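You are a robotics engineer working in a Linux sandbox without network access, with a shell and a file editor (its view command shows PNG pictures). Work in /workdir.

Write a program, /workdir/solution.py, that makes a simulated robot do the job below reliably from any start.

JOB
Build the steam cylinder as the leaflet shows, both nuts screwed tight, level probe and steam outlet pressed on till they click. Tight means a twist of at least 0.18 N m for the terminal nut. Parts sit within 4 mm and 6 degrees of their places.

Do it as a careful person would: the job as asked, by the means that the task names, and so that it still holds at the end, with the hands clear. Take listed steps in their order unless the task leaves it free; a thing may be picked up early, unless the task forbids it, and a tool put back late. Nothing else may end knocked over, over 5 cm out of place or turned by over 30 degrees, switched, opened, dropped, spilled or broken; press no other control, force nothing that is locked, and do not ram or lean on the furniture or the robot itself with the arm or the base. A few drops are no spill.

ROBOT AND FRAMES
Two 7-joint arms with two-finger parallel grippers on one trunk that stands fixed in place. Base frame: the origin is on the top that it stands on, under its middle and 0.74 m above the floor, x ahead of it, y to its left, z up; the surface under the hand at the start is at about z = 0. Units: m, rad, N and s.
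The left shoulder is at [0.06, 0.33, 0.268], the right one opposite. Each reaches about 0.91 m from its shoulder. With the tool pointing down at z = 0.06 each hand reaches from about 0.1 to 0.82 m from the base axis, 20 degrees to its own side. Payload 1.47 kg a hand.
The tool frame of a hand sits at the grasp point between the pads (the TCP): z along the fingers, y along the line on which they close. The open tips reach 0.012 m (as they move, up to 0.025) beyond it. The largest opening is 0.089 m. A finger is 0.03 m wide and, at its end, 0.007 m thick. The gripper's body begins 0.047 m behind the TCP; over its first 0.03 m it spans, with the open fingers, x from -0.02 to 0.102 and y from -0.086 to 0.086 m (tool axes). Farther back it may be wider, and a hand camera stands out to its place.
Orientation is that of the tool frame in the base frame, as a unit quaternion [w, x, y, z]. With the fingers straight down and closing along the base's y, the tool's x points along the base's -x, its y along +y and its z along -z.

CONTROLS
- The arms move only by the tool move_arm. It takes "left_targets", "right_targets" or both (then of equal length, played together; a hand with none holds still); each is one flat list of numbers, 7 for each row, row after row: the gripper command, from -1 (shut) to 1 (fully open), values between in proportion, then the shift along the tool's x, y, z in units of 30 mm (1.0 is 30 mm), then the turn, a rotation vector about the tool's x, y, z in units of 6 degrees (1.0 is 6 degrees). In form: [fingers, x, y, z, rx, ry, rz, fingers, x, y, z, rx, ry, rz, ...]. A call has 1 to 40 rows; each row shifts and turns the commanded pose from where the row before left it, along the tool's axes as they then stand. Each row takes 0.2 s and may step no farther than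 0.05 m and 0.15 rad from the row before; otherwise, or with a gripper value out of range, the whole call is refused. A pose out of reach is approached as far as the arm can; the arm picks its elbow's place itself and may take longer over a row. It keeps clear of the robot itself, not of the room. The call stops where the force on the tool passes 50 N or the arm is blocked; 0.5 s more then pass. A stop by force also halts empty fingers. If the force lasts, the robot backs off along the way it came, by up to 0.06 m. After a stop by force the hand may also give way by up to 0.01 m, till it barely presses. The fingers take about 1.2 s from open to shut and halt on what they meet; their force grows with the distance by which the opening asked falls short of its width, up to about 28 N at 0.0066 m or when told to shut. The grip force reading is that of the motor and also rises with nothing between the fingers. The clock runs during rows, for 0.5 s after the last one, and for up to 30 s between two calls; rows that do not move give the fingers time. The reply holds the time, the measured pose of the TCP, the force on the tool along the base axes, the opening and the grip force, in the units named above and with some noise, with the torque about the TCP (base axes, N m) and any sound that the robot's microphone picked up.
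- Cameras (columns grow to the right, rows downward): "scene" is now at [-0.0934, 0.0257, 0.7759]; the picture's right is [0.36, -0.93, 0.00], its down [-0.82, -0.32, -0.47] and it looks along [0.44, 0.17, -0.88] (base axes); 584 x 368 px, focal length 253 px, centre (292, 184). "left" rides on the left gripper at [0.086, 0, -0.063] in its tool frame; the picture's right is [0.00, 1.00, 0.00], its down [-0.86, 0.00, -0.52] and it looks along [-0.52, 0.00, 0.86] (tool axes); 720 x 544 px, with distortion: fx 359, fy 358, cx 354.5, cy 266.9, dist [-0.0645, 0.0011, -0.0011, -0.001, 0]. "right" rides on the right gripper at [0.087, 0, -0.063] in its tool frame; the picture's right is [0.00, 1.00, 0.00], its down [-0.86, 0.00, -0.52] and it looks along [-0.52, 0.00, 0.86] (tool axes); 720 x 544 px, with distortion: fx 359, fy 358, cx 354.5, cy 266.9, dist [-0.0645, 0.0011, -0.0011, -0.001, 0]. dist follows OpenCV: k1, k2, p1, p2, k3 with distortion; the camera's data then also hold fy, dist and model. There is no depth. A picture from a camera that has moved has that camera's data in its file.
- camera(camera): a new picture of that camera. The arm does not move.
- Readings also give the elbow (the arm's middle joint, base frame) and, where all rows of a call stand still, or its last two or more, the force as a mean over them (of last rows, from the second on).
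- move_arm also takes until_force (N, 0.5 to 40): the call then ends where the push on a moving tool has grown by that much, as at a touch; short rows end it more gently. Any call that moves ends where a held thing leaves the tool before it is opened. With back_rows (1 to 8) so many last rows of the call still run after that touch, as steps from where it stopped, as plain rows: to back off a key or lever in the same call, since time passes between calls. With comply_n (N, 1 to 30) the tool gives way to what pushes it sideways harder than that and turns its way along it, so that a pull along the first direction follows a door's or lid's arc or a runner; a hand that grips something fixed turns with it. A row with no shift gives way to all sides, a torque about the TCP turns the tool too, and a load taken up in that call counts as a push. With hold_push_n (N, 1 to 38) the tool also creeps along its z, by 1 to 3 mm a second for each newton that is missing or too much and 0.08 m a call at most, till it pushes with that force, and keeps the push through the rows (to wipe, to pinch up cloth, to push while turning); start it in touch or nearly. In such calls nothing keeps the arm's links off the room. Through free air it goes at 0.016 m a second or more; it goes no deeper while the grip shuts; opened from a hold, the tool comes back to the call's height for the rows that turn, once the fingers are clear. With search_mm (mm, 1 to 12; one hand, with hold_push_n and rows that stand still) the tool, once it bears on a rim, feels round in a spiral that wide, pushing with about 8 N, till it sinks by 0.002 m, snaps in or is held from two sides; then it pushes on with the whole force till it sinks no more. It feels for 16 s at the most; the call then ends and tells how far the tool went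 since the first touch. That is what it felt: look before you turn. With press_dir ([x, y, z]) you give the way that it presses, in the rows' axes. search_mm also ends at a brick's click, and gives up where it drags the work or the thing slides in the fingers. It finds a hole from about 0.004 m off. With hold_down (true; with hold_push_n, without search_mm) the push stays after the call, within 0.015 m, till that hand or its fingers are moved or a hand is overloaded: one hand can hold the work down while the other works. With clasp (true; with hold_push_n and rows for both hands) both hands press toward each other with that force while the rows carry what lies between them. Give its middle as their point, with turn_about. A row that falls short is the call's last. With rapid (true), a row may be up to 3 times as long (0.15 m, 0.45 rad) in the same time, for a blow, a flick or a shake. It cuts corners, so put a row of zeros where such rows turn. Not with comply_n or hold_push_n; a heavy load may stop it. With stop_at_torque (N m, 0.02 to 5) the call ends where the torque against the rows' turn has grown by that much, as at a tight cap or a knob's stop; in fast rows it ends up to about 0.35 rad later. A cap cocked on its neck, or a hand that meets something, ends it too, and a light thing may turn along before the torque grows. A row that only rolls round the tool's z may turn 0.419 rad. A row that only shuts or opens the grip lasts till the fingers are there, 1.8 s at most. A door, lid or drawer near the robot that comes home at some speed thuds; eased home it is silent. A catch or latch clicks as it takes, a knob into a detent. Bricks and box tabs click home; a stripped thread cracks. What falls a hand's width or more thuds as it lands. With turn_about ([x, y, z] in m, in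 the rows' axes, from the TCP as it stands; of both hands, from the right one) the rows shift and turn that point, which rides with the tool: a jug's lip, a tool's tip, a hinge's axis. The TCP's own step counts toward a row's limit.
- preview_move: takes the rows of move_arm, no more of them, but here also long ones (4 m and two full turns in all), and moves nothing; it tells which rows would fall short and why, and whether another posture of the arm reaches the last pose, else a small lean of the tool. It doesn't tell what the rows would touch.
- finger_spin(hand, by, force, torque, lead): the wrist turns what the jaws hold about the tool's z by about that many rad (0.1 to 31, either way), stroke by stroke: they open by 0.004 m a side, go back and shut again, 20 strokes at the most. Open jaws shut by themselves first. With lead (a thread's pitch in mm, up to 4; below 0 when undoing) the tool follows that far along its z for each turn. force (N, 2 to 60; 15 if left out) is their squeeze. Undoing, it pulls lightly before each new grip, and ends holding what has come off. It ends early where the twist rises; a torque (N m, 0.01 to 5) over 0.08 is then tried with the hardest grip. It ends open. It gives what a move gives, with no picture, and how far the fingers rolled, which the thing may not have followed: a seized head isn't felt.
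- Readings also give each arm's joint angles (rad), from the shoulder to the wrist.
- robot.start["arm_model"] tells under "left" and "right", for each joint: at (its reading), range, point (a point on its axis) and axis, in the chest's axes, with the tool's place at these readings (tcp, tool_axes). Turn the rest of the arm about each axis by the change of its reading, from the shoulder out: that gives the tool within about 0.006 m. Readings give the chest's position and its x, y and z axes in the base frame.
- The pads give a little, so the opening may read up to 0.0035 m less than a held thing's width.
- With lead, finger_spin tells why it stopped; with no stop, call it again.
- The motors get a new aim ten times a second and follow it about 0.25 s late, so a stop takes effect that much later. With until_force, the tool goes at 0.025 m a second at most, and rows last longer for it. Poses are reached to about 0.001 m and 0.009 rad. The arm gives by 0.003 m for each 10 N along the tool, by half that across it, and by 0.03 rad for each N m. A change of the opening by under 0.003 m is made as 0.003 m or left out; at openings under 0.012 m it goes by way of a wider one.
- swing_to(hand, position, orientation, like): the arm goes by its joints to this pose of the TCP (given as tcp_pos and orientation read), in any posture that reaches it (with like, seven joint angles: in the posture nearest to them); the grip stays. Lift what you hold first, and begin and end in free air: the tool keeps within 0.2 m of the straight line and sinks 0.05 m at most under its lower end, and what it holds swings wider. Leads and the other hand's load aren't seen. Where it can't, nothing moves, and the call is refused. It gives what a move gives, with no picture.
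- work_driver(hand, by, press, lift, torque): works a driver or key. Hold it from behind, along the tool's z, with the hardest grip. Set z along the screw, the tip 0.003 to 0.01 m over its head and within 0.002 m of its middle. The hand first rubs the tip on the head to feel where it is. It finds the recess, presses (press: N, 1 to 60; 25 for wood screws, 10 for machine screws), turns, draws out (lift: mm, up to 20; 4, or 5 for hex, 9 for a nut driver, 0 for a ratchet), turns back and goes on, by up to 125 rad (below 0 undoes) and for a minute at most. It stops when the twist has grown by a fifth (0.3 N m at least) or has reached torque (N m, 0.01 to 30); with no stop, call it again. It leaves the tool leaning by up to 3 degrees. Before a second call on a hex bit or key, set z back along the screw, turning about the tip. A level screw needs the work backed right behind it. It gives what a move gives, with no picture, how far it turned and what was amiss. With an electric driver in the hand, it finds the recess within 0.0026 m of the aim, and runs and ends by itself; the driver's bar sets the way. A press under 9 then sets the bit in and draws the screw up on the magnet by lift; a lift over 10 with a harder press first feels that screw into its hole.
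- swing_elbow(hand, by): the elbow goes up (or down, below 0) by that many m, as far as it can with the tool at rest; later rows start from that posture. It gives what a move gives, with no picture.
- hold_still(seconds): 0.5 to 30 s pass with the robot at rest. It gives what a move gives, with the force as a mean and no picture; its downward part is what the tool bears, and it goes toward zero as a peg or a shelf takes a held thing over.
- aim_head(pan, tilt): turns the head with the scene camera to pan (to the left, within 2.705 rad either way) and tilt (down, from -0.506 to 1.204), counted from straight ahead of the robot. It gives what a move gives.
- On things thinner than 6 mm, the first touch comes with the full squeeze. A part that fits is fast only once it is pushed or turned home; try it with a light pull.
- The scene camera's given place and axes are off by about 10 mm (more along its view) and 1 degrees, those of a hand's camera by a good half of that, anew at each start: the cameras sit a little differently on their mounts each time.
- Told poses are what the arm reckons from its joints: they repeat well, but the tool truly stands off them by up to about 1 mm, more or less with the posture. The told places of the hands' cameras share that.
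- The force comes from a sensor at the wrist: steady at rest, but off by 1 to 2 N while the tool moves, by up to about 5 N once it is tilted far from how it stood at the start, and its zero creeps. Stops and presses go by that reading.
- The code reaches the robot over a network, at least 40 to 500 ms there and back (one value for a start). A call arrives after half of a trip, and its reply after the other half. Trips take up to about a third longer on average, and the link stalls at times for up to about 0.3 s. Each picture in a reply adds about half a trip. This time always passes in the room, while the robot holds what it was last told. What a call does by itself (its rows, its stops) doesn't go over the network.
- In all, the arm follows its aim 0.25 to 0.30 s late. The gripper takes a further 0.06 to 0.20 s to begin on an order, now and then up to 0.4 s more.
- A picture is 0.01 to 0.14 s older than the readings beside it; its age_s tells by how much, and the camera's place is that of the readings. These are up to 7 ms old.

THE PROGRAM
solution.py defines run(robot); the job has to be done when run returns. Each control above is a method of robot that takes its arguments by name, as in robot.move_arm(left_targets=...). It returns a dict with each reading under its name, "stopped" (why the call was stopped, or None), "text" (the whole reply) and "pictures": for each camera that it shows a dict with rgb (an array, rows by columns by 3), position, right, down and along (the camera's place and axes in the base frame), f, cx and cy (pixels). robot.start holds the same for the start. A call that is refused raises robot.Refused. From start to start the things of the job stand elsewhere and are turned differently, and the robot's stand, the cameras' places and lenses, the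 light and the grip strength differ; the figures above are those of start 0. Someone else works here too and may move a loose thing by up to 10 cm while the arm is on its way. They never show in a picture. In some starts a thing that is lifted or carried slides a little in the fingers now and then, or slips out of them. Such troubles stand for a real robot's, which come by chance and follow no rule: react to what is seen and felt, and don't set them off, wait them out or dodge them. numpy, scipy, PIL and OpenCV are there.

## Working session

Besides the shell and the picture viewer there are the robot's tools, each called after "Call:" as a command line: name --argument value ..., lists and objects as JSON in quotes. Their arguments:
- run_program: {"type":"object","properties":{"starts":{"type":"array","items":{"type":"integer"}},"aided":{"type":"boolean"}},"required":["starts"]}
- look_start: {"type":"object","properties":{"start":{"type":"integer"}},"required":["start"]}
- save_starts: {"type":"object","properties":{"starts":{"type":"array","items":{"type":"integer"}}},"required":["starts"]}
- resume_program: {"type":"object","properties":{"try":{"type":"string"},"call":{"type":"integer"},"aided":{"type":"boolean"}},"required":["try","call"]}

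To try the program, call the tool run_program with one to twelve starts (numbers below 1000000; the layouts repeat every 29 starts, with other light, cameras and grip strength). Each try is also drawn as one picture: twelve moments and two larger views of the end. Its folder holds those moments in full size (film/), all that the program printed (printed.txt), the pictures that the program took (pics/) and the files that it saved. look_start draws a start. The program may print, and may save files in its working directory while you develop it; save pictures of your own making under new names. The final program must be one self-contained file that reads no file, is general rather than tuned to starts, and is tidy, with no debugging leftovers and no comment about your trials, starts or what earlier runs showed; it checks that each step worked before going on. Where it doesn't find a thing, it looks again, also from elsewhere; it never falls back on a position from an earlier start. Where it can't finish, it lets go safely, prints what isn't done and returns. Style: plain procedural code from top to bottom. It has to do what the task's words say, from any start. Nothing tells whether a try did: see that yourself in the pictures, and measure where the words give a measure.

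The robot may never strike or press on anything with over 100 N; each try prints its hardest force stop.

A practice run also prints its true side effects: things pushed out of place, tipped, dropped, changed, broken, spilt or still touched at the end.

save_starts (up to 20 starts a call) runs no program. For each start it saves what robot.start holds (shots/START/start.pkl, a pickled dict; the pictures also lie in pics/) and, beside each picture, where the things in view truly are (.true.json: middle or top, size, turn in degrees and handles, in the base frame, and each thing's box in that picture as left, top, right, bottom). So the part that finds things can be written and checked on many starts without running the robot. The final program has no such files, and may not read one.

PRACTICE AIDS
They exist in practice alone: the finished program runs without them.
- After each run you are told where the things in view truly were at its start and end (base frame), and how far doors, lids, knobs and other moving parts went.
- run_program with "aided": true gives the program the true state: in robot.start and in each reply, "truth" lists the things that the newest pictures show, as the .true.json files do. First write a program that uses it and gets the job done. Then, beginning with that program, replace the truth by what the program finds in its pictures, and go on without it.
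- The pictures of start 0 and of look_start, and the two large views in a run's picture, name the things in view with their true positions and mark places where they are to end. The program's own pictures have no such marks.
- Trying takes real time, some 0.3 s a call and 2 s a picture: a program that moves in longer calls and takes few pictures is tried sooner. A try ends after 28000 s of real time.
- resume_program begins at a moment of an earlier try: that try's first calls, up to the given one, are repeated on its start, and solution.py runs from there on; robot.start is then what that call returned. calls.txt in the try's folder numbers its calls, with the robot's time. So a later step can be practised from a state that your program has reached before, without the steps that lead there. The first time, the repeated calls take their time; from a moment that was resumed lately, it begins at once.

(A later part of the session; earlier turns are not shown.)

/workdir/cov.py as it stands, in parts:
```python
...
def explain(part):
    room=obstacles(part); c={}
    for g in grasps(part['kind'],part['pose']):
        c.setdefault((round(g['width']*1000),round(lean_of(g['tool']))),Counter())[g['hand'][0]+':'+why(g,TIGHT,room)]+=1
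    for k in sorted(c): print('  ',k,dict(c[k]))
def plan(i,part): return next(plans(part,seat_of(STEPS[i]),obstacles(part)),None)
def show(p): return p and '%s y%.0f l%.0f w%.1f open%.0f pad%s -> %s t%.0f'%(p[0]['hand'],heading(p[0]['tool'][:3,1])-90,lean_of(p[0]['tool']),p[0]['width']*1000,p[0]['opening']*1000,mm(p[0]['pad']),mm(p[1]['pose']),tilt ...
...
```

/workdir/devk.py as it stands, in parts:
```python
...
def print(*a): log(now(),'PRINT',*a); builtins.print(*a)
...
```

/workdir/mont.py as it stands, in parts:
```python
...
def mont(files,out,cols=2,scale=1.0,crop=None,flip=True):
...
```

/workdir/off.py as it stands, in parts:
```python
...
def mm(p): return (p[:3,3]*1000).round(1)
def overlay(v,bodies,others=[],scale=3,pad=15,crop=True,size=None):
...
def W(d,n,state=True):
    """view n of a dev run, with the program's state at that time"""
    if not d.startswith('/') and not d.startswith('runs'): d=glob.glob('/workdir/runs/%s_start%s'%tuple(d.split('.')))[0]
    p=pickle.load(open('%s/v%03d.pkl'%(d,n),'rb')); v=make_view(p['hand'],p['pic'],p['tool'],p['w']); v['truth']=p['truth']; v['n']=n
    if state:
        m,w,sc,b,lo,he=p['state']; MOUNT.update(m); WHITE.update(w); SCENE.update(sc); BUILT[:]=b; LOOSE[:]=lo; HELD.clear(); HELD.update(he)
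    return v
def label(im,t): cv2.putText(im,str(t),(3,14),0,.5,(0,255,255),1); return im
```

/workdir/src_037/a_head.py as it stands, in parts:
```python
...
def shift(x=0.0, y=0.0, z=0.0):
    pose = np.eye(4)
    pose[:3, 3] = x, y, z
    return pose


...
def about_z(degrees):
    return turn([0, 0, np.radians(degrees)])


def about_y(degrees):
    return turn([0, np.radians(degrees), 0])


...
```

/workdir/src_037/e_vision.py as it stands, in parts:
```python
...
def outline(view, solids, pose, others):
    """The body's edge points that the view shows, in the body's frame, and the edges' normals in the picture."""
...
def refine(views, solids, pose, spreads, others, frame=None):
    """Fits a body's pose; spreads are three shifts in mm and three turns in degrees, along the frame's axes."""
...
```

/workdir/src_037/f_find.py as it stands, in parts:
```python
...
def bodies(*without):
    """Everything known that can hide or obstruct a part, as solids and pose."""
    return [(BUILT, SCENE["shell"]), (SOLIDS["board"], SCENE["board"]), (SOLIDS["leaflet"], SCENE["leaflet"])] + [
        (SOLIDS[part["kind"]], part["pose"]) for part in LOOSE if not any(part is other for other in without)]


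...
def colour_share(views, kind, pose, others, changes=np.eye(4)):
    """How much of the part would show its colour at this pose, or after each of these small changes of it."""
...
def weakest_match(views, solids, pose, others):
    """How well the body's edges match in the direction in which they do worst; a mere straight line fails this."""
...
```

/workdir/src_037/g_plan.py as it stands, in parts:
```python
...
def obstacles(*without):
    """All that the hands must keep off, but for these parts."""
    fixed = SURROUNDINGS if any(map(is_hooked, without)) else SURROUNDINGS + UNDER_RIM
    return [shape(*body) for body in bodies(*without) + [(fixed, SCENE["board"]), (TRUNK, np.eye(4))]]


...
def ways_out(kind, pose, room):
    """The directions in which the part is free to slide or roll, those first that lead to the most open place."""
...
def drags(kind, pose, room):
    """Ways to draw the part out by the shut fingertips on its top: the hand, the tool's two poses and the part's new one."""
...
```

```bash
cd /workdir && cat src/j_build.py; cat off.py; cat cov.py
```

```text
# ---------------------------------------------------------------- the steps of the leaflet

MOST_SETBACKS = 8  # in one step


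def place_of(step):
    """The part's pose in the cylinder's frame."""
    return shift(*np.array(step[1:4]) / 1000) @ about_z(step[4])


def seat_of(step):
    """The goal at which the part is let go."""
    lean = 36 if step[0] in ("electrode", "probe", "outlet") else 8
    return goal_at(step[0], SCENE["shell"] @ shift(z=LET_GO.get(step[0], 0)) @ place_of(step), -lean, lean)


def gates(step):
    """Where the part's bottom has to be when it meets each of its guides, in the base frame."""
    reach = 0.06 if step[0] in ("bar", "lid") else 0.01
    for name in GUIDES[step[0]]:
        guides = [solid for solid in BUILT if solid["name"] == name
                  and np.linalg.norm((solid["centre"] - place_of(step)[:3, 3])[:2]) < reach]
        yield apply(SCENE["shell"], [*np.mean([solid["centre"][:2] for solid in guides], axis=0), top_of(guides[0])])


def sink(hand, gate, level):
    """Lowers the tool from a gate's level to this one, feeling for the way in where the part catches. True if it gets in."""
    def gets_below(height):
        creep(hand, shift(z=min(0, level - 0.002 - AIM[hand][2, 3])) @ AIM[hand], 7, 0.003)
        return tool_pose(hand)[2, 3] < height

    start, inside = AIM[hand], max(gate - 0.0075, level + 0.003)
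    if HELD[hand]["kind"] != "electrode":
        if gets_below(level + 0.0025):
            return True
        move(hand, AIM[hand], hold_push_n=8, search_mm=4, press_dir=(AIM[hand][:3, :3].T @ -UP).tolist())
        return gets_below(inside)
    # An electrode would turn in the fingers if it were dragged, so it is lifted between tries.
    for x, y in ((0, 0.002), (0, -0.002), (0.002, 0), (-0.002, 0), (0, 0)):
        if gets_below(inside):
            return True
        move(hand, shift(z=start[2, 3] - AIM[hand][2, 3]) @ AIM[hand], 0.005)
        move(hand, shift(x, y) @ start)
    return False


def thread_in(hand, gate_tools, seated_tool):
    """Lowers the held part past each of its guides in turn. True if it reaches its seat."""
    creep(hand, shift(z=0.005) @ gate_tools[0], 4)
    settle(hand, gate_tools[0], HELD[hand]["grip"][:3, 3])
    for above, below in zip(gate_tools, gate_tools[1:]):
        if not (sink(hand, above[2, 3], below[2, 3] + 0.006) and creep(hand, shift(*(below - above)[:2, 3]) @ AIM[hand], 10)):
            return False
    return sink(hand, gate_tools[-1][2, 3], seated_tool[2, 3])


def insert(hand, step):
    """Lowers the held part into its seat and lets it go."""
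    for _ in range(3):
        seat, before = seat_of(step), SCENE["shell"]
        view, tool = present(hand, seat, next(gates(step))[2] - seat["pose"][2, 3] + HOVER.get(step[0], 0.022))
        grip = HELD[hand]["grip"]
        review_cylinder([view], [(SOLIDS[step[0]], view["tool"] @ grip)])
        tool = SCENE["shell"] @ inverse(before) @ tool
        if thread_in(hand, [shift(*(gate - (tool @ grip)[:3, 3])) @ tool for gate in gates(step)], tool):
            release(hand)
            return
        glide(hand, shift(z=view["tool"][2, 3] - AIM[hand][2, 3]) @ AIM[hand], 15)
    raise Trouble("the %s does not go into its place" % step[0])


def find_seated(step):
    """Looks for the step's part in its place, home or not. Gives its pose, or None."""
    kind, home = step[0], SCENE["shell"] @ place_of(step)
    views, others = close_views(np.r_[home[:2, 3], 0.19]), bodies()
    if not views:
        return None
    fits = [follow(views, SOLIDS[kind], shift(z=height) @ home, 0.005, (1.5, 1.5, 1.5, 2, 2, 2), others)
            for height in np.arange(0, LET_GO.get(kind, 0) + 0.002, 0.003)]
    score, pose = best(by_colour(views, kind, fit, others) for fit in fits)
    others = [(SOLIDS[kind], pose)] if score > SURE else []
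    review_cylinder(views, others)
    review_pins(views, others)
    return pose if score > SURE else None


def is_home(step, pose):
    """Whether no point of the part stands much above its place."""
    points = part_shape(step[0])["points"]
    return pose is not None and (apply(pose, points) - apply(place_of(step), points))[:, 2].max() < 0.0045


def note_built(step, pose):
    """Adds the part to the cylinder. Its pins stand where they were measured, until the lid holds them."""
    for pin in BUILT:
        if step[0] == "lid" and pin["name"] in PINS:
            pin.update(centre=np.r_[np.round(pin["centre"][:2] / 0.05) * 0.05, pin["centre"][2]], held=True)
    for solid in SOLIDS[step[0]]:
        built = dict(placed(solid, place_of(step)), edges=solid["round"])
        if solid["name"] in PINS:
            built["centre"][:2] = apply(inverse(SCENE["shell"]) @ pose, solid["centre"])[:2]
        BUILT.append(built)


def tighten(pose):
    """Runs the nut down its stud until it takes the torque."""
    nut, room = {"kind": "nut", "pose": shift(*pose[:3, 3])}, obstacles()
    grip_point = pose[:3, 3] + (finger_reach(NUT_WIDTH) + 0.001) * UP
    options = [(hand, hand_pose(grip_point, outward_heading(hand, pose[:3, 3]) + roll - 180)) for hand in HANDS for roll in (75, 105)]
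    for hand, tool in sorted(options, key=lambda option: strain(*option)):
        grasp = {"hand": hand, "tool": tool, "opening": NUT_WIDTH + 0.014}
        if in_reach(hand, tool, riding(hand), room) and come_down_on(nut, grasp):
            break
    else:
        FAILED.clear()
        raise Trouble("no hand can turn the nut")
    start, turned = AIM[hand], 0
    for _ in range(5):
        reply = call("finger_spin", hand=hand, by=15, force=15, torque=TIGHT_TORQUE, lead=1000 * PITCH)
        AIM[hand], OPENING[hand] = tool_pose(hand), reading(hand, "gripper_width")
        turned += reply["fingers rolled"]
        if reply["stopped"]:
            break
        move(hand, shift(z=-min(turned * PITCH / (2 * np.pi), LET_GO["nut"])) @ start)
    jaws(hand, grasp["opening"])
    lift_clear(hand)
    if "torque" not in (reply["stopped"] or ""):
        raise Trouble("the nut did not get tight")


def press_home(kind, pose):
    """Presses on the part's top with the shut fingers until it clicks."""
    room, top = obstacles(), apply(pose, UP * max(map(top_of, SOLIDS[kind])))
    options = [(hand, hand_pose(top + finger_reach(0) * UP, yaw)) for hand in HANDS for yaw in range(0, 360, 45)]
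    for hand, tool in sorted(options, key=lambda option: strain(*option)):
        if in_reach(hand, tool, riding(hand), room) and approach(hand, shift(z=0.03) @ tool, 0):
            break
    else:
        raise Trouble("no hand can press the %s" % kind)
    glide(hand, shift(z=0.008) @ tool)
    settle(hand, tool)
    free, force = np.array(reading(hand, "wrist_force")), np.zeros(3)
    creep(hand, shift(z=-0.04) @ AIM[hand], 4, 0.002)
    for _ in range(40):
        stopped = move(hand, shift(*(0.00015 * force[:2]), -0.0025) @ AIM[hand], stop_at_torque=5)["stopped"]
        force = reading(hand, "wrist_force") - free
        if CLICKS or stopped or force[2] > 46:
            break
    move(hand, shift(z=0.02) @ tool_pose(hand), 0.005)
    lift_clear(hand)
    if not CLICKS:
        raise Trouble("the %s did not click" % kind)


def in_cylinder(part):
    return np.linalg.norm((part["pose"] - SCENE["shell"])[:2, 3]) < 0.08


def bring_to_seat(step):
    """Takes a part of the step's kind to its seat, laying it down on the way where it needs another grip."""
    kind = step[0]
    part = min((part for part in LOOSE if part["kind"] == kind), key=lambda part: (not in_cylinder(part), tilt(part["pose"])), default=None)
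    for _ in range(6):
        if part is None or not (in_cylinder(part) or inspect(part)):
            raise Trouble("the %s was not found" % kind)
        seat = seat_of(step)
        hand, goal = pick_by_plan(part, plans(part, seat, obstacles(part)))
        if goal is seat:
            insert(hand, step)
            return
        if hand:
            part = lay_down(hand, goal)
        elif not (make_room(part, seat) or draw_out(part)):
            break
    FAILED.clear()
    raise Trouble("no way was found to grip the %s" % kind)


def do_step(index, after_trouble):
    """Does one step of the leaflet. After trouble, it first finds out how things now stand."""
    step, kind, pose = STEPS[index], STEPS[index][0], None
    if after_trouble:
        let_go()
        pose = find_seated(step)
        take_stock([later[0] for later in STEPS[index + (pose is not None):]])
        if pose is not None and kind not in ("nut", "probe", "outlet") and not is_home(step, pose):
            LOOSE.append({"kind": kind, "pose": pose})
            pose = None
    if pose is None:
        CLICKS.clear()
        bring_to_seat(step)
        pose = find_seated(step)
    if pose is not None and kind == "nut":
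        tighten(pose)
        pose = find_seated(step)
    if pose is not None and kind in ("probe", "outlet") and not (CLICKS and is_home(step, pose)):
        CLICKS.clear()
        press_home(kind, pose)
        pose = find_seated(step)
    if not is_home(step, pose):
        raise Trouble("the %s does not sit in its place" % kind)
    note_built(step, pose)
    FAILED.clear()


def run(robot):
    connect(robot)
    done, setbacks, views = 0, 0, None
    while done < len(STEPS) and setbacks < MOST_SETBACKS:
        try:
            if views is None:
                views = get_bearings()
                take_stock([step[0] for step in STEPS], views)
            do_step(done, setbacks > 0)
            done, setbacks = done + 1, 0
        except Trouble as trouble:
            setbacks += 1
            print("Setback:", trouble)
    with suppress(Trouble):
        let_go()
    for hand in HANDS:
        with suppress(Trouble):
            park(hand)
    print("Not done: " + ", ".join(step[0] for step in STEPS[done:]) if STEPS[done:] else "The steam cylinder is built.")
# offline harness
import pickle,glob,time,sys,os
for f in sorted(glob.glob('/workdir/src/*.py')): exec(compile(open(f).read(),f,'exec'))
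np.set_printoptions(suppress=True,precision=2,linewidth=170)
def V(d,n):
    p=pickle.load(open('%s/%s.pkl'%(d,n),'rb')); v=make_view(p.get('hand','right'),p['pic'],p['tool'],p['w']); v['truth']=p['truth']; v['name']=n; return v
def T(d,name): return [t for t in pickle.load(open(d+'/all.pkl','rb')) if name in t['name']]
def mm(p): return (p[:3,3]*1000).round(1)
def overlay(v,bodies,others=[],scale=3,pad=15,crop=True,size=None):
    P=[project(v,outline(v,s,pose,others)[0],pose) for s,pose in bodies]; P=np.vstack(P)
    im=v['lens']['rgb'][:,:,::-1]; x0=y0=0
    if crop and len(P):
        x0,y0=np.maximum(P.min(0)-pad,0).astype(int); x1,y1=(P.max(0)+pad).astype(int); im=im[y0:y1,x0:x1]
    if size: scale=size/max(im.shape[:2])
    im=cv2.resize(im,None,fx=scale,fy=scale,interpolation=cv2.INTER_CUBIC)
    im=(255*(im/255.)**.75).astype(np.uint8)
    for u in P-[x0,y0]: cv2.circle(im,tuple(int(round(((k+.5)*scale-.5)*16)) for k in u),16,(255,0,255),-1,cv2.LINE_AA,4)
    return im
from mont import mont
DS=sorted(glob.glob('/workdir/runs/017_*'))
def fitdims(build,par,free,data,reaches=(3,2,2),sig=1.5):
    """data: list of [views,pose,spreads,others,(mount)]; per-item pose is refitted together with the dimensions"""
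    par=dict(par); par0=dict(par)
    def pts(p,sp,eye):
        out=[edges_of(s,sp,eye) for s in build(p) if s['edges']]; return np.vstack([o[0] for o in out]),np.vstack([o[1] for o in out])
    for reach in reaches:
        A=np.eye(len(free))/sig**2*4; b=np.array([(par0[k]-par[k]) for k in free])/sig**2*4; scs=[]
        for it in data:
            views,pose,spreads,others,mount=it; MOUNT.update(mount); solids=build(par)
            sc,pose=refine(views,solids,pose,spreads,others); it[1]=pose; scs.append(sc)
            sp6=np.r_[np.array(spreads[:3])/1000,np.radians(spreads[3:])]; fr=shift(*apply(pose,solids[0]['centre']))
            J=[];g=[];w=[]
            for v in views:
                cam=camera_pose(v); eye=apply(inverse(pose),cam[:3,3]); sp=4*np.linalg.norm(eye-solids[0]['centre'])/359
                P,D=pts(par,sp,eye); ok=in_sight(v,apply(pose,P),[(solids,pose)]+others); tc=inverse(cam)@pose
                u=project(v,apply(tc,P)); al=unit(project(v,apply(tc,P+1e-4*D))-u); n=np.c_[-al[:,1],al[:,0]]
                cols=[]
                for k in free:
                    for e in (1e-4,-1e-4):
                        Q=pts({**par,k:par[k]+e},sp,eye)[0]
                        if Q.shape==P.shape: break
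                    cols.append(((project(v,apply(tc,Q))-u)*n).sum(1)/e)
                for way in np.eye(6): cols.append(((project(v,apply(inverse(cam)@fr@nudge(.01*way*sp6)@inverse(fr)@pose,P))-u)*n).sum(1)/.01)
                gap,tr=nearest_edges(v,u[ok],n[ok],reach); J.append(np.array(cols).T[ok]); g.append(gap); w.append(tr/(1+(gap/(.5*reach))**2))
            J=np.vstack(J);g=np.concatenate(g);w=np.concatenate(w); H=(J.T*w)@J; r=(J.T*w)@g; k=len(free)
            Hi=np.linalg.inv(H[k:,k:]+np.eye(6)); A+=H[:k,:k]-H[:k,k:]@Hi@H[k:,:k]; b+=r[:k]-H[:k,k:]@Hi@r[k:]
        d=np.linalg.solve(A,b)
        for k,x in zip(free,d): par[k]+=x
    print('score %.2f'%np.mean(scs),{k:(round(float(par[k]),2),round(float(s),2)) for k,s in zip(free,np.sqrt(np.diag(np.linalg.inv(A))))})
    return par
def CAL(d): 
    c=pickle.load(open('cal.pkl','rb')); return {h:c[d,h] for h in HANDS}
HH={'strainer':108,'electrode':160,'bar':10,'gasket':5,'lid':24,'washer':5,'nut':14,'probe':56,'outlet':46}
def compare(kind,pose,truth):
    c=apply(pose,[0,0,HH[kind]/2000]); ts=[t for t in truth if kind in t['name']]
    if not ts: return '%s: no truth'%kind,0
    t=min(ts,key=lambda t:np.linalg.norm(c-t['centre'])); e=(c-t['centre'])*1000
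    if t['tilt']>20 and t['tilt']<160: dy=wrapped(heading(pose[:3,2])-t['yaw']-90,180)
    elif kind in('lid','bar','electrode'): dy=wrapped(heading(pose[:3,0])-t['yaw']-(0 if kind=='electrode' else 90),360 if kind=='lid' else 180)
    else: dy=0
    bad=np.linalg.norm(e)>2.5 or abs(tilt(pose)-t['tilt'])>5 or abs(dy)>4
    return '%s e%s tilt %.0f/%d dyaw %.1f'%(kind,e.round(1).tolist(),tilt(pose),t['tilt'],dy),bad
ALLK=['lid','gasket','bar','strainer','electrode','electrode','outlet','probe','washer','washer','nut','nut']
def STATE(d):
    m,w,sc,lo=pickle.load(open('/workdir/st%s.pkl'%d[-2:],'rb')); MOUNT.update(m); WHITE.update(w); SCENE.update(sc); BUILT[:]=SOLIDS['shell']; LOOSE[:]=lo
def W(d,n,state=True):
    """view n of a dev run, with the program's state at that time"""
    if not d.startswith('/') and not d.startswith('runs'): d=glob.glob('/workdir/runs/%s_start%s'%tuple(d.split('.')))[0]
    p=pickle.load(open('%s/v%03d.pkl'%(d,n),'rb')); v=make_view(p['hand'],p['pic'],p['tool'],p['w']); v['truth']=p['truth']; v['n']=n
    if state:
        m,w,sc,b,lo,he=p['state']; MOUNT.update(m); WHITE.update(w); SCENE.update(sc); BUILT[:]=b; LOOSE[:]=lo; HELD.clear(); HELD.update(he)
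    return v
def label(im,t): cv2.putText(im,str(t),(3,14),0,.5,(0,255,255),1); return im
# planner coverage helpers on the true layouts
from off import *
from tab import load
from collections import Counter
st=pickle.load(open('/workdir/shots/0/start.pkl','rb')); ROBOT.update(now=dict(st)); ROBOT['arms']={h:arm_model(st['arm_model'][h]) for h in HANDS}
src=open('/workdir/t8h.py').read(); exec(src[src.index('NAMES='):src.index('def setup')])
TH={}
def setup(lay,upto):
    th=TH.get(lay) or TH.setdefault(lay,load(lay)); sh=th['cylinder shell'][0]['centre']
    SCENE['shell']=SCENE['board']=shift(*sh[:2]); lf=th.get('cylinder leaflet'); SCENE['leaflet']=shift(sh[0]+.188,lf[0]['centre'][1] if lf else sh[1]+.22,.005)@about_y(30); BUILT[:]=[dict(s) for s in SOLIDS['shell']]; FAILED.clear()
    LOOSE[:]=[{'kind':k,'pose':true_pose(k,t)} for k,n in NAMES.items() for t in th.get(n,[])]
    for i,step in enumerate(STEPS):
        part=min((p for p in LOOSE if p['kind']==step[0]),key=lambda p:tilt(p['pose']),default=None)
        if i==upto: return part
        LOOSE[:]=[p for p in LOOSE if p is not part]; note_built(step,SCENE['shell']@place_of(step))
def why(g,margin,room):
    h,tool=g['hand'],g['tool']
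    if not is_clear(hand_shape(g["width"] + 0.002), inverse(g["grip"]), [part_shape(g["kind"])], 0.0002): return 'self'
    hs=hand_shape(opening_for(g, margin), g["width"])
    for i,o in enumerate(room):
        if not is_clear(hs,tool,[o],margin): return {0:'shell',1:'board',2:'leaflet',len(room)-1:'trunk',len(room)-2:'surr'}.get(i,'part')
    pts=load_points(g)
    if posture(h,tool) is None: return 'post'
    if not is_possible(h,tool,pts): return 'other'
    if not is_possible(h, raised(shift(z=0.09) @ tool, pts, OVER_STUDS + 0.025),pts): return "high"
    if not in_reach(h,tool,pts,room): return 'reach'
    return 'OK'
def explain(part):
    room=obstacles(part); c={}
    for g in grasps(part['kind'],part['pose']):
        c.setdefault((round(g['width']*1000),round(lean_of(g['tool']))),Counter())[g['hand'][0]+':'+why(g,TIGHT,room)]+=1
    for k in sorted(c): print('  ',k,dict(c[k]))
def plan(i,part): return next(plans(part,seat_of(STEPS[i]),obstacles(part)),None)
def show(p): return p and '%s y%.0f l%.0f w%.1f open%.0f pad%s -> %s t%.0f'%(p[0]['hand'],heading(p[0]['tool'][:3,1])-90,lean_of(p[0]['tool']),p[0]['width']*1000,p[0]['opening']*1000,mm(p[0]['pad']),mm(p[1]['pose']),tilt(p[1]['pose']))
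def jitter(part,rng,s=.001,a=2):
    c=middle(part['kind'],part['pose']); part['pose']=shift(*rng.normal(0,s,2))@shift(*c)@about_z(rng.normal(0,a))@shift(*-c)@part['pose']
```

```bash
cd /workdir && ls runs | tail -30; cut -c1-220 runs/037_start1016/log.txt | head -150
```

```text
033_start241
033_start242
033_start243
034_start0
034_start3
034_start7
035_start16
035_start22
035_start27
035_start3
036_start13
036_start14
036_start2
036_start21
036_start23
036_start24
036_start6
036_start9
037_start1016
037_start1018
037_start1019
037_start1022
037_start1025
037_start1026
037_start1027
037_start1031
037_start1034
037_start1040
037_start1042
037_start1043
  29.0    3 #16 cal left 0.65 [353.9, 129.6, 0.0] 0.0 [-3.0, 5.3, -15.0]
  67.3    5 #32 cal right 0.64 [354.1, 129.1, 0.0] -0.1 [-3.7, 6.4, -3.8]
  93.0   10 #42   identify v13,14 0.54 strainer [458.0, 10.9, 66.0] t0.0 h-0 ERR [-1.0, -1.1, 0.0] true t0 y2
  93.0   22 #42   lead 1 v1,2,7,8 0.22 nut [304.0, -271.7, 18.9] t180.0 h-180 ERR [18.0, -63.7, -0.1] true t0 y-99
  93.0   22 #42   lead 2 v1,2,7,8 0.18 nut [170.2, 99.6, 11.3] t154.4 h117 ERR [-3.8, 1.6, -1.7] true t90 y75
 120.2   24 #48   identify v15,16 0.43 nut [173.3, 97.0, 13.0] t90.0 h165 ERR [-0.7, -1.0, -0.0] true t90 y75
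 120.2   24 #48 stock 12 of 12 e[429, -33] t2 e[430, -98] t0 s[458, 11] t0 l[439, 320] t0 g[269, 320] t0 b[224, 129] t0 o[197, -135] t101 p[304, -273] t90 w[319, -31] t0 w[319, -91] t0 n[285, -209] t0 n[171, 98] t90
 120.2   24 #48 STEP 0 strainer
 142.0   25 #58   identify v17,18 0.56 strainer [458.1, 10.9, 66.1] t0.0 h-0 ERR [-0.9, -1.1, 0.1] true t0 y2
 142.0   25 #58   grasp right y-141 l0 [458.1, 11.0, 125.9] w 0.0128 open 0.0268 pad [0.0, 0.0, 14.9]
 155.8   26 #64   follow v19 0.59 d [-0.1, -0.1, -0.0] strainer [458.0, 10.9, 66.0] t0.0 h-0 ERR [-1.0, -1.1, 0.0] true t0 y2
 167.7   26 #68   DROP strainer 5.9 s after pick at [458.0, 10.9, 125.9] now [457.6, 11.0, 373.4] move_arm True
 167.7   26 #68 PRINT Setback: the right hand was stopped: stopped in row 8 (right hand): the held thing left the tool; the commanded pose is now the measured one
 167.7   26 #68 STEP 0 strainer
 168.6   26 #69   DROP strainer 6.8 s after pick at [458.0, 10.9, 125.9] now [457.6, 11.0, 373.4] move_arm False
 181.0   26 #75   review v20,21 [353.9, 129.9, 0.2] -0.1  [[0.355, 0.13, 0.081]]
 181.0   26 #75   seated v20,21 0.09 None
 227.9   37 #94   identify v26,27 0.34 strainer [412.3, 40.2, 27.3] t90.0 h-0 ERR [20.3, 0.2, 0.3] true t90 y90
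 227.9   46 #94   lead 1 v22,23,24,25 0.23 nut [304.5, -274.8, 18.8] t0.0 h0 ERR [18.5, -66.8, -0.2] true t0 y-99
 227.9   46 #94   lead 2 v22,23,24,25 0.16 nut [170.0, 96.3, 12.1] t158.3 h-109 ERR [-4.0, -1.7, -0.9] true t90 y75
 259.9   48 #102   identify v28,29 0.44 nut [173.2, 97.0, 12.5] t90.0 h165 ERR [-0.8, -1.0, -0.5] true t90 y75
 259.9   48 #102 stock 12 of 12 e[429, -34] t2 e[430, -98] t0 s[402, 40] t90 l[439, 320] t0 g[269, 320] t0 b[224, 129] t0 o[198, -135] t101 p[304, -273] t90 w[319, -31] t0 w[319, -91] t0 n[285, -209] t0 n[171, 97] t90
 282.5   52 #112   identify v30,31 0.34 strainer [414.8, 40.3, 27.1] t90.0 h-0 ERR [22.8, 0.3, 0.1] true t90 y90
 282.5   61 #112   grasp left y-180 l0 [467.8, 40.0, 42.0] w 0.0128 open 0.0268 pad [-8.0, 0.0, 14.9]
 308.3   61 #119   follow v32 0.39 d [-3.4, -0.2, 0.0] strainer [411.5, 40.2, 27.1] t90.0 h-0 ERR [19.5, 0.2, 0.1] true t90 y90
 315.6   61 #122 PRINT Setback: the fingers missed the strainer
 315.6   61 #122 STEP 0 strainer
 330.9   62 #129   review v33,34 [353.7, 130.1, 0.1] -0.0  [[0.355, 0.13, 0.081]]
 330.9   62 #129   seated v33,34 0.09 None
 351.6   62 #138   lead 1 v35,36,37,38 0.30 electrode [429.6, -97.9, 92.6] t0.1 h91 ERR [-0.4, -0.9, 0.6] true t1 y-90
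 363.4   63 #143   identify v39,40 0.44 electrode [428.6, -97.5, 91.8] t1.9 h90 ERR [-1.4, -0.5, -0.2] true t1 y-90
 389.4   72 #153   identify v41,42 0.36 strainer [392.9, 40.6, 27.7] t90.0 h180 ERR [0.9, 0.6, 0.7] true t90 y90
 389.4   81 #153   lead 1 v35,36,37,38 0.21 nut [305.0, -274.9, 18.8] t0.0 h0 ERR [19.0, -66.9, -0.2] true t0 y-99
 389.4   81 #153   lead 2 v35,36,37,38 0.17 nut [167.2, 96.5, 12.7] t155.3 h-123 ERR [-6.8, -1.5, -0.3] true t90 y75
 420.8   82 #161   identify v43,44 0.43 nut [173.1, 97.0, 12.9] t90.0 h165 ERR [-0.9, -1.0, -0.1] true t90 y75
 420.8   82 #161 stock 12 of 12 e[430, -34] t1 e[429, -98] t2 s[403, 40] t90 l[439, 320] t0 g[269, 320] t0 b[224, 129] t0 o[198, -135] t101 p[304, -272] t90 w[319, -91] t0 w[319, -30] t0 n[285, -208] t0 n[171, 97] t90
 444.1   87 #171   identify v45,46 0.33 strainer [413.6, 40.2, 27.2] t90.0 h-0 ERR [21.6, 0.2, 0.2] true t90 y90
 444.1   96 #171   grasp left y-180 l15 [470.7, 40.0, 41.4] w 0.0128 open 0.0268 pad [-8.0, 0.0, 17.0]
 470.5   97 #178   follow v47 0.43 d [-1.8, -0.2, 0.0] strainer [411.8, 40.0, 27.1] t90.0 h-0 ERR [19.8, 0.0, 0.1] true t90 y90
 477.8   97 #181 PRINT Setback: the fingers missed the strainer
 477.8   97 #181 STEP 0 strainer
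 493.0   97 #188   review v48,49 [353.7, 130.0, 0.3] -0.0  [[0.355, 0.13, 0.081]]
 493.0   97 #188   seated v48,49 0.08 None
 536.0  108 #206   identify v54,55 0.32 strainer [413.3, 40.3, 27.6] t90.0 h-0 ERR [21.3, 0.3, 0.6] true t90 y90
 536.0  118 #206   lead 1 v50,51,52,53 0.21 nut [304.6, -274.8, 18.6] t0.0 h0 ERR [18.6, -66.8, -0.4] true t0 y-99
 536.0  118 #206   lead 2 v50,51,52,53 0.17 nut [169.7, 99.3, 12.2] t158.4 h121 ERR [-4.3, 1.3, -0.8] true t90 y75
 568.7  123 #214   identify v56,57 0.39 nut [173.4, 97.1, 13.4] t90.0 h164 ERR [-0.6, -0.9, 0.4] true t90 y75
 568.7  123 #214 stock 12 of 12 e[430, -33] t0 e[430, -98] t0 s[403, 40] t90 l[439, 320] t0 g[269, 320] t0 b[224, 129] t0 o[198, -135] t101 p[304, -273] t90 w[319, -91] t0 w[319, -31] t0 n[285, -209] t0 n[172, 98] t90
 593.3  127 #224   identify v58,59 0.35 strainer [412.5, 40.3, 27.3] t90.0 h-0 ERR [20.5, 0.3, 0.3] true t90 y90
 593.3  136 #224   grasp right y-180 l15 [469.7, 39.9, 41.4] w 0.0128 open 0.0268 pad [-8.0, 0.0, 17.0]
 623.5  137 #232   follow v60 0.42 d [-0.6, -1.3, 0.0] strainer [411.9, 39.0, 27.1] t90.0 h-0 ERR [19.9, -1.0, 0.1] true t90 y90
 631.2  137 #235 PRINT Setback: the fingers missed the strainer
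 631.2  137 #235 STEP 0 strainer
 648.5  137 #242   review v61,62 [353.8, 130.0, 0.1] -0.1  [[0.355, 0.13, 0.081]]
 648.5  137 #242   seated v61,62 0.08 None
 698.0  145 #263   identify v67,68 0.41 strainer [391.8, 19.9, 26.8] t90.0 h179 ERR [-0.2, -0.1, -0.2] true t90 y90
 698.0  154 #263   lead 1 v63,64,65,66 0.21 nut [304.2, -275.1, 18.7] t0.0 h0 ERR [18.2, -67.1, -0.3] true t0 y-99
 698.0  154 #263   lead 2 v63,64,65,66 0.17 nut [170.2, 99.3, 18.8] t180.0 h180 ERR [-3.8, 1.3, 5.8] true t90 y75
 729.4  159 #271   identify v69,70 0.42 nut [173.3, 97.0, 12.8] t90.0 h165 ERR [-0.7, -1.0, -0.2] true t90 y75
 729.4  159 #271 stock 12 of 12 e[429, -34] t2 e[430, -98] t0 s[402, 20] t90 l[439, 320] t0 g[268, 320] t0 b[224, 129] t0 o[198, -135] t101 p[304, -273] t90 w[319, -31] t0 w[319, -91] t0 n[285, -209] t0 n[171, 98] t90
 758.5  163 #283   identify v71,72 0.37 strainer [391.4, 19.9, 26.8] t90.0 h179 ERR [-0.6, -0.1, -0.2] true t90 y90
 807.0  213 #291   identify v73,74 0.44 electrode [429.0, -33.2, 92.2] t2.4 h90 ERR [-1.0, -0.2, 0.2] true t2 y-90
 807.0  232 #291 PRINT Setback: no way was found to grip the strainer
 807.0  232 #291 STEP 0 strainer
 838.6  232 #297   review v75,76 [353.9, 129.9, 0.1] -0.0  [[0.355, 0.13, 0.081]]
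 838.6  232 #297   seated v75,76 0.08 None
 885.1  239 #317   identify v81,82 0.38 strainer [391.7, 19.8, 26.7] t90.0 h179 ERR [-0.3, -0.2, -0.3] true t90 y90
 885.1  249 #317   lead 1 v77,78,79,80 0.20 nut [304.1, -271.8, 18.8] t180.0 h-180 ERR [18.1, -63.8, -0.2] true t0 y-99
 885.1  249 #317   lead 2 v77,78,79,80 0.17 nut [170.0, 96.1, 12.0] t159.4 h-116 ERR [-4.0, -1.9, -1.0] true t90 y75
 917.1  250 #325   identify v83,84 0.44 nut [173.0, 96.9, 12.5] t90.0 h165 ERR [-1.0, -1.1, -0.5] true t90 y75
 917.1  250 #325 stock 12 of 12 e[429, -34] t2 e[429, -98] t0 s[402, 20] t90 l[439, 320] t0 g[269, 320] t0 b[224, 129] t0 o[197, -135] t101 p[304, -273] t90 w[319, -31] t0 w[319, -91] t0 n[285, -209] t0 n[171, 97] t90
 942.7  255 #337   identify v85,86 0.42 strainer [392.0, 20.0, 26.9] t90.0 h179 ERR [-0.0, -0.0, -0.1] true t90 y90
 990.8  303 #345   identify v87,88 0.45 electrode [428.7, -33.3, 91.8] t2.4 h90 ERR [-1.3, -0.3, -0.2] true t2 y-90
 990.8  322 #345 PRINT Setback: no way was found to grip the strainer
 990.8  322 #345 STEP 0 strainer
1023.1  323 #351   review v89,90 [354.0, 130.0, 0.2] -0.0  [[0.355, 0.13, 0.081]]
1023.1  323 #351   seated v89,90 0.09 None
1070.3  327 #371   identify v95,96 0.43 strainer [391.5, 19.8, 26.9] t90.0 h179 ERR [-0.5, -0.2, -0.1] true t90 y90
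1070.3  336 #371   lead 1 v91,92,93,94 0.22 nut [308.3, -268.5, 18.7] t0.0 h0 ERR [22.3, -60.5, -0.3] true t0 y-99
1070.3  336 #371   lead 2 v91,92,93,94 0.17 nut [169.6, 99.2, 18.7] t180.0 h-180 ERR [-4.4, 1.2, 5.7] true t90 y75
1099.3  341 #379   identify v97,98 0.42 nut [173.3, 97.0, 12.8] t90.0 h165 ERR [-0.7, -1.0, -0.2] true t90 y75
1099.3  341 #379 stock 12 of 12 e[429, -34] t2 e[430, -99] t2 s[401, 20] t90 l[439, 320] t0 g[269, 320] t0 b[224, 129] t0 o[198, -135] t101 p[304, -273] t90 w[319, -31] t0 w[319, -91] t0 n[285, -209] t0 n[171, 98] t90
1131.9  346 #391   identify v99,100 0.41 strainer [392.0, 19.8, 27.1] t90.0 h179 ERR [-0.0, -0.2, 0.1] true t90 y90
1180.4  401 #399   identify v101,102 0.42 electrode [429.0, -33.2, 92.4] t2.5 h90 ERR [-1.0, -0.2, 0.4] true t2 y-90
1180.4  420 #399 PRINT Setback: no way was found to grip the strainer
1180.4  420 #399 STEP 0 strainer
1215.8  421 #405   review v103,104 [353.9, 130.0, 0.4] -0.1  [[0.355, 0.13, 0.081]]
1215.8  421 #405   seated v103,104 0.08 None
1262.7  429 #425   identify v109,110 0.38 strainer [391.8, 20.1, 26.8] t90.0 h179 ERR [-0.2, 0.1, -0.2] true t90 y90
1262.7  438 #425   lead 1 v105,106,107,108 0.21 nut [304.4, -274.7, 18.9] t0.0 h0 ERR [18.4, -66.7, -0.1] true t0 y-99
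1262.7  438 #425   lead 2 v105,106,107,108 0.18 nut [170.3, 99.2, 11.7] t156.1 h119 ERR [-3.7, 1.2, -1.3] true t90 y75
1294.5  443 #433   identify v111,112 0.42 nut [173.4, 97.1, 12.7] t90.0 h165 ERR [-0.6, -0.9, -0.3] true t90 y75
1294.5  443 #433 stock 12 of 12 e[429, -34] t2 e[429, -99] t2 s[402, 20] t90 l[439, 320] t0 g[269, 320] t0 b[224, 129] t0 o[198, -135] t101 p[304, -273] t90 w[319, -91] t0 w[319, -31] t0 n[285, -209] t0 n[171, 98] t90
1324.5  447 #445   identify v113,114 0.40 strainer [391.6, 19.9, 27.2] t90.0 h179 ERR [-0.4, -0.1, 0.2] true t90 y90
1372.9  498 #453   identify v115,116 0.43 electrode [428.9, -33.0, 92.1] t2.4 h90 ERR [-1.1, -0.0, 0.1] true t2 y-90
1372.9  517 #453 PRINT Setback: no way was found to grip the strainer
1397.5  517 #455 PRINT Not done: strainer, electrode, electrode, bar, gasket, lid, washer, washer, nut, nut, probe, outlet
```

```bash
cd /workdir && cat > t75.py <<'EOF'
from off import *
ims=[]
for a,b in ((26,27),(30,31),(45,46),(71,72)):
    vs=[W('037.1016',a),W('037.1016',b)]
    t=[t for t in vs[0]['truth'] if 'strainer' in t['name']][0]
    c=np.array(t['centre'])
    part=next((p for p in LOOSE if p['kind']=='strainer'),None)
    others=bodies(part)
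    for h,dx in ((180,0),(0,0.02)):
        pose=shift(c[0]+dx,c[1],c[2])@about_z(h)@about_y(90)@shift(z=-0.054)
        sc,pose=refine(vs,SOLIDS['strainer'],pose,LEVEL,others)
        print(a,h,round(sc,2),mm(pose@shift(z=.054)),round(weakest_match(vs,SOLIDS['strainer'],pose,others),2),round(colour_share(vs,'strainer',pose,others),2),[len(outline(v,SOLIDS['strainer'],pose,others)[0]) for v in vs])
        if h==180:
            for v in vs: ims.append(label(overlay(v,[(SOLIDS['strainer'],pose)],others,size=480,pad=50),v['n']))
cv2.imwrite('o.png',mont(ims,4))
EOF
python3 t75.py; cat mont.py
```

```text
26 180 0.45 [392.1  40.3  27.3] 0.21 0.99 [102, 73]
26 0 0.35 [411.9  40.2  27.2] 0.25 0.99 [120, 105]
30 180 0.44 [391.5  40.5  27. ] 0.15 0.99 [102, 70]
30 0 0.34 [411.9  40.4  27.2] 0.22 0.99 [120, 104]
45 180 0.46 [392.   40.3  27. ] 0.21 0.99 [102, 72]
45 0 0.36 [412.   40.2  27. ] 0.26 0.99 [120, 105]
71 180 0.49 [391.7  19.9  26.8] 0.31 0.99 [133, 102]
71 0 0.36 [411.4  19.7  26.8] 0.24 0.99 [163, 120]
import cv2, pickle, numpy as np, sys
def mont(files,out,cols=2,scale=1.0,crop=None,flip=True):
    ims=[]
    for f in files:
        if isinstance(f,str):
            im=pickle.load(open(f,'rb'))['pic']['rgb'][:,:,::-1] if f.endswith('pkl') else cv2.imread(f)
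        else: im=f
        if crop: im=im[crop[1]:crop[3],crop[0]:crop[2]]
        if flip: im=im[::-1,::-1]
        im=cv2.resize(np.ascontiguousarray(im),None,fx=scale,fy=scale,interpolation=cv2.INTER_CUBIC if scale>1 else cv2.INTER_AREA)
        if isinstance(f,str): cv2.putText(im,f.split('/')[-1][:-4],(5,18),0,0.55,(0,255,255),1)
        ims.append(im)
    H=max(i.shape[0] for i in ims); W=max(i.shape[1] for i in ims)
    ims=[cv2.copyMakeBorder(i,0,H-i.shape[0],0,W-i.shape[1],cv2.BORDER_CONSTANT) for i in ims]
    while len(ims)%cols: ims.append(np.zeros_like(ims[0]))
    cv2.imwrite(out,np.vstack([np.hstack(ims[i:i+cols]) for i in range(0,len(ims),cols)]))
if __name__=='__main__':
    d,out,cols,scale=sys.argv[1:5]
    mont([d+'/'+n+('' if '.' in n else '.pkl') for n in sys.argv[5:]],out,int(cols),float(scale))Traceback (most recent call last):
  File "/workdir/t75.py", line 15, in <module>
    cv2.imwrite('o.png',mont(ims,4))
                        ~~~~^^^^^^^
  File "/workdir/mont.py", line 16, in mont
    cv2.imwrite(out,np.vstack([np.hstack(ims[i:i+cols]) for i in range(0,len(ims),cols)]))
    ~~~~~~~~~~~^^^^^^^^^^^^^^^^^^^^^^^^^^^^^^^^^^^^^^^^^^^^^^^^^^^^^^^^^^^^^^^^^^^^^^^^^^^
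cv2.error: OpenCV(4.12.0) :-1: error: (-5:Bad argument) in function 'imwrite'
> Overload resolution failed:
>  - Expected 'filename' to be a str or path-like object
>  - Expected 'filename' to be a str or path-like object
```

```bash
cd /workdir && sed -i "s/cv2.imwrite('o.png',mont(ims,4))/mont(ims,'o.png',4,flip=False)/" t75.py && python3 t75.py >/dev/null
```

```text
(no output)
```

View /workdir/o.png

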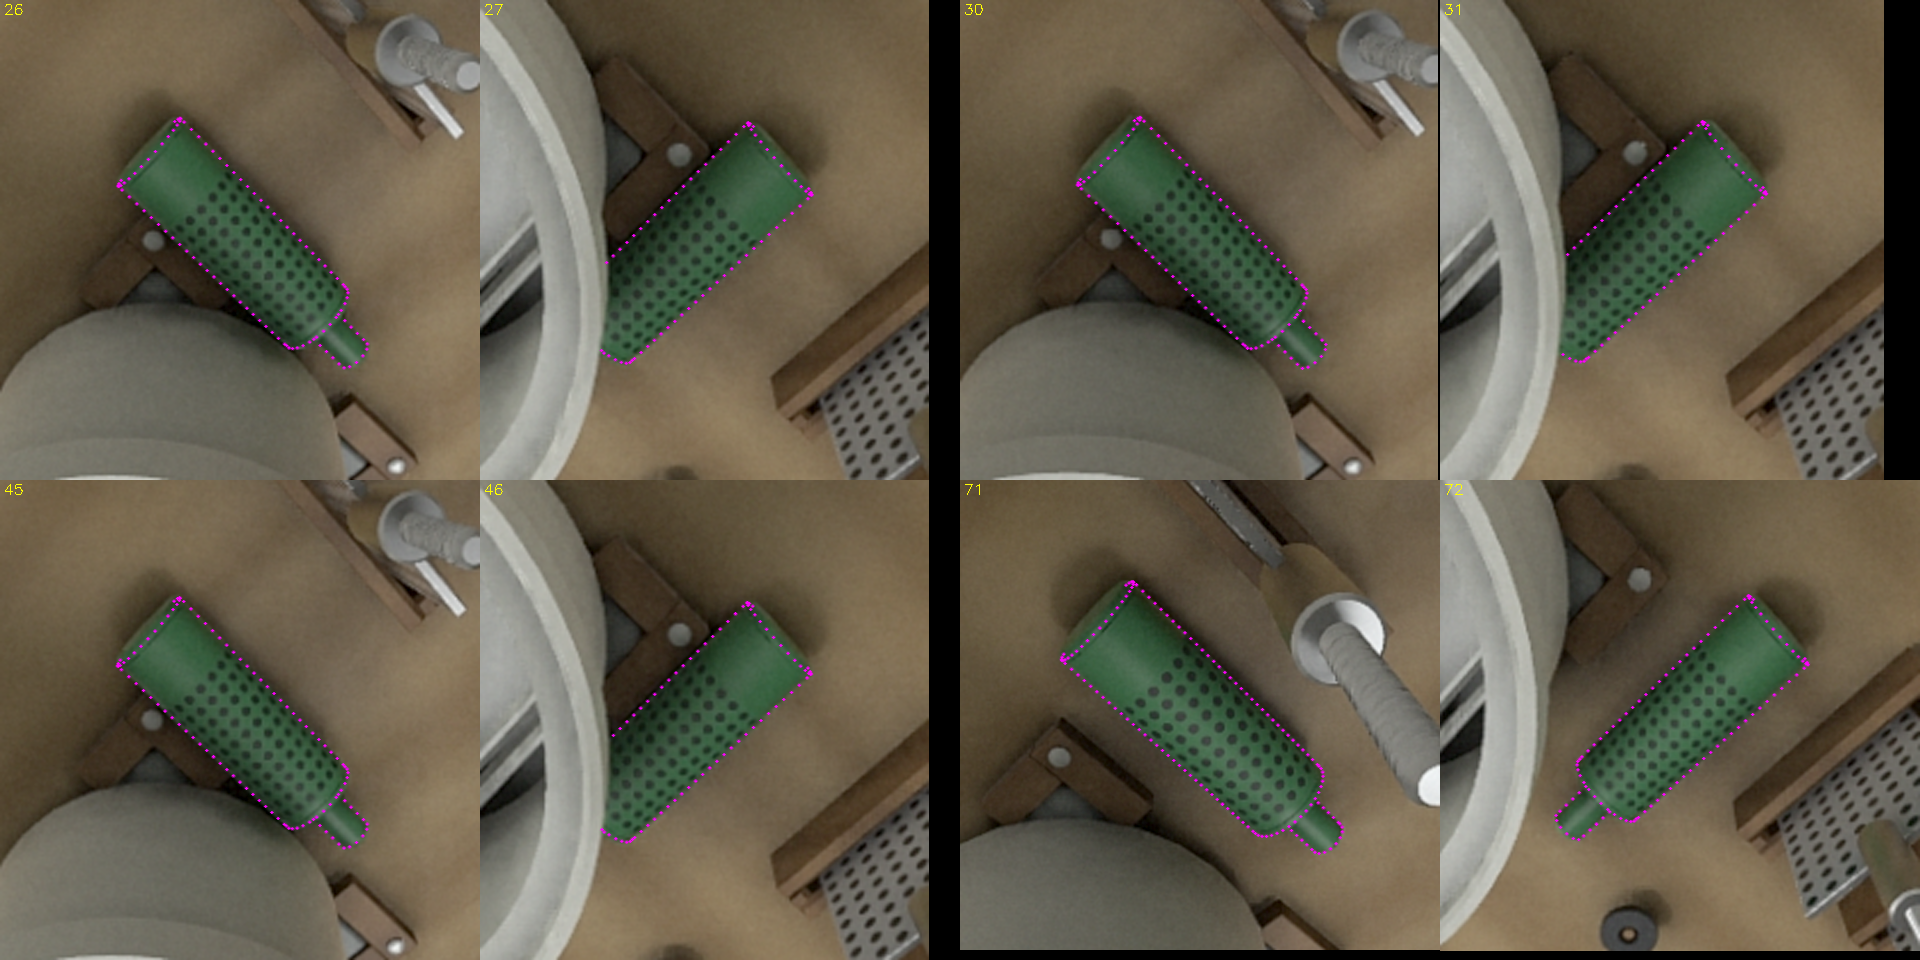

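```bash
cd /workdir && cat > t76.py <<'EOF'
from cov import *
for n in (45,85):
    v=W('037.1016',n)
    t=[t for t in v['truth'] if 'strainer' in t['name']][0]; c=np.array(t['centre'])
    part=next(p for p in LOOSE if p['kind']=='strainer')
    part['pose']=shift(*c)@about_z(180)@about_y(90)@shift(z=-0.054)
    print(c); explain(part)
    t0=time.time(); print(show(plan(0,part)),time.time()-t0)
    print('ways',ways_out('strainer',part['pose'],obstacles(part)))
    print('drag',[ (d[0],mm(d[1]),mm(d[3])) for d in islice(drags('strainer',part['pose'],obstacles(part)),2)])
EOF
python3 t76.py; cat mc.py
```

```text
[0.39 0.04 0.03]
   (13, -68) {'l:self': 6, 'r:self': 6, 'l:shell': 2, 'r:shell': 2}
   (13, -45) {'l:self': 8, 'r:self': 8}
   (13, -30) {'l:self': 8, 'r:self': 8}
   (13, -15) {'l:self': 10, 'r:self': 10, 'l:shell': 4, 'r:shell': 4}
   (13, 0) {'l:self': 24, 'r:self': 24, 'l:shell': 12, 'r:shell': 12}
   (13, 15) {'l:self': 10, 'r:self': 10, 'l:shell': 4, 'r:shell': 4}
   (13, 25) {'l:self': 7, 'r:self': 7, 'l:shell': 1, 'r:shell': 1}
   (13, 33) {'l:self': 8, 'r:self': 8}
   (30, -68) {'l:shell': 9, 'r:shell': 9, 'l:self': 10, 'r:self': 10, 'l:board': 5, 'r:board': 5}
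   (30, -45) {'l:shell': 21, 'r:shell': 21, 'l:board': 3, 'r:board': 3}
   (30, -30) {'l:shell': 23, 'r:shell': 23, 'l:part': 1, 'r:part': 1}
   (30, -15) {'l:shell': 29, 'r:shell': 29, 'l:part': 1, 'r:part': 1}
   (30, 0) {'l:shell': 108, 'r:shell': 108}
   (30, 15) {'l:shell': 28, 'r:shell': 28, 'l:board': 1, 'r:board': 1, 'l:part': 1, 'r:part': 1}
   (30, 25) {'l:shell': 21, 'r:shell': 21, 'l:board': 2, 'r:board': 2, 'l:part': 1, 'r:part': 1}
   (30, 33) {'l:shell': 20, 'r:shell': 20, 'l:board': 4, 'r:board': 4}
None 17.49023747444153
ways []
drag []
[0.39 0.02 0.03]
   (13, -68) {'l:self': 6, 'r:self': 6, 'l:shell': 1, 'l:surr': 1, 'r:surr': 1, 'r:shell': 1}
   (13, -45) {'l:self': 8, 'r:self': 8}
   (13, -30) {'l:self': 8, 'r:self': 8}
   (13, -15) {'l:self': 10, 'r:self': 10, 'l:shell': 4, 'r:shell': 4}
   (13, 0) {'l:self': 24, 'r:self': 24, 'l:shell': 12, 'r:shell': 12}
   (13, 15) {'l:self': 10, 'r:self': 10, 'l:shell': 4, 'r:shell': 4}
   (13, 25) {'l:self': 7, 'r:self': 7, 'l:shell': 1, 'r:shell': 1}
   (13, 33) {'l:self': 8, 'r:self': 8}
   (30, -68) {'l:shell': 6, 'r:shell': 6, 'l:self': 10, 'r:self': 10, 'l:board': 8, 'r:board': 8}
   (30, -45) {'l:shell': 18, 'r:shell': 18, 'l:board': 6, 'r:board': 6}
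   (30, -30) {'l:shell': 19, 'r:shell': 19, 'l:part': 3, 'r:part': 3, 'l:board': 2, 'r:board': 2}
   (30, -15) {'l:shell': 25, 'r:shell': 25, 'l:part': 5, 'r:part': 5}
   (30, 0) {'l:shell': 96, 'r:shell': 96, 'l:part': 12, 'r:part': 12}
   (30, 15) {'l:shell': 25, 'r:shell': 25, 'l:part': 5, 'r:part': 5}
   (30, 25) {'l:shell': 19, 'r:shell': 19, 'l:part': 3, 'r:part': 3, 'l:board': 2, 'r:board': 2}
   (30, 33) {'l:shell': 18, 'r:shell': 18, 'l:part': 3, 'r:part': 3, 'l:board': 3, 'r:board': 3}
None 17.496071100234985
ways []
drag []
# planner coverage for parts moved by up to 10 cm; usage: mc.py seed count [kinds]
from cov import *
import sys,time
KINDS={'strainer':0,'bar':3,'gasket':4,'lid':5,'washer':6,'nut':8,'probe':10,'outlet':11,'electrode':1}
def case(seed,kinds=None,lying=False):
    rng=np.random.default_rng(seed)
    while True:
        lay=int(rng.integers(29)); kind=rng.choice(kinds or ['strainer','strainer','bar','gasket','lid','washer','nut','nut','probe','probe','probe','outlet','outlet']); i=KINDS[kind]
        part=setup(lay,i); c=middle(**part); r=rng.uniform(0,.1); a=rng.uniform(0,360)
        c=c+apply(about_z(a),[r,0,0]); tl=tilt(part['pose'])
        tl={'probe':90,'outlet':101,'nut':0 if tl<90 else 180,'strainer':90 if tl>45 or rng.random()<.5 else 0,'electrode':94}.get(kind,0)
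        for level in (BOARD_TOP,0):
            pose=resting(kind,c,level,tl,rng.uniform(0,360)); pts=apply(pose,part_shape(kind)['points']); loc=apply(inverse(SCENE['board']),middle(kind,pose))
            on=(abs(loc[:2])<(.168,.418)).all()
            if on==(level>0) and is_clear(part_shape(kind),shift(z=.002)@pose,obstacles(part),0.0005):
                part['pose']=pose; return lay,i,part
if __name__=='__main__':
    for seed in range(int(sys.argv[1]),int(sys.argv[1])+int(sys.argv[2])):
        lay,i,part=case(seed,sys.argv[3:]); t=time.time(); p=plan(i,part)
        m=middle(**part); print(seed,'lay',lay,part['kind'],(m*1000).round(),'rel',((m-SCENE['shell'][:3,3])[:2]*1000).round(),'t%.0f h%.0f'%(tilt(part['pose']),heading(part['pose'][:3,2] if tilt(part['pose'])>45 else part['pose'][:3,0])),show(p) or 'NONE','%.0fs'%(time.time()-t),flush=True)
```

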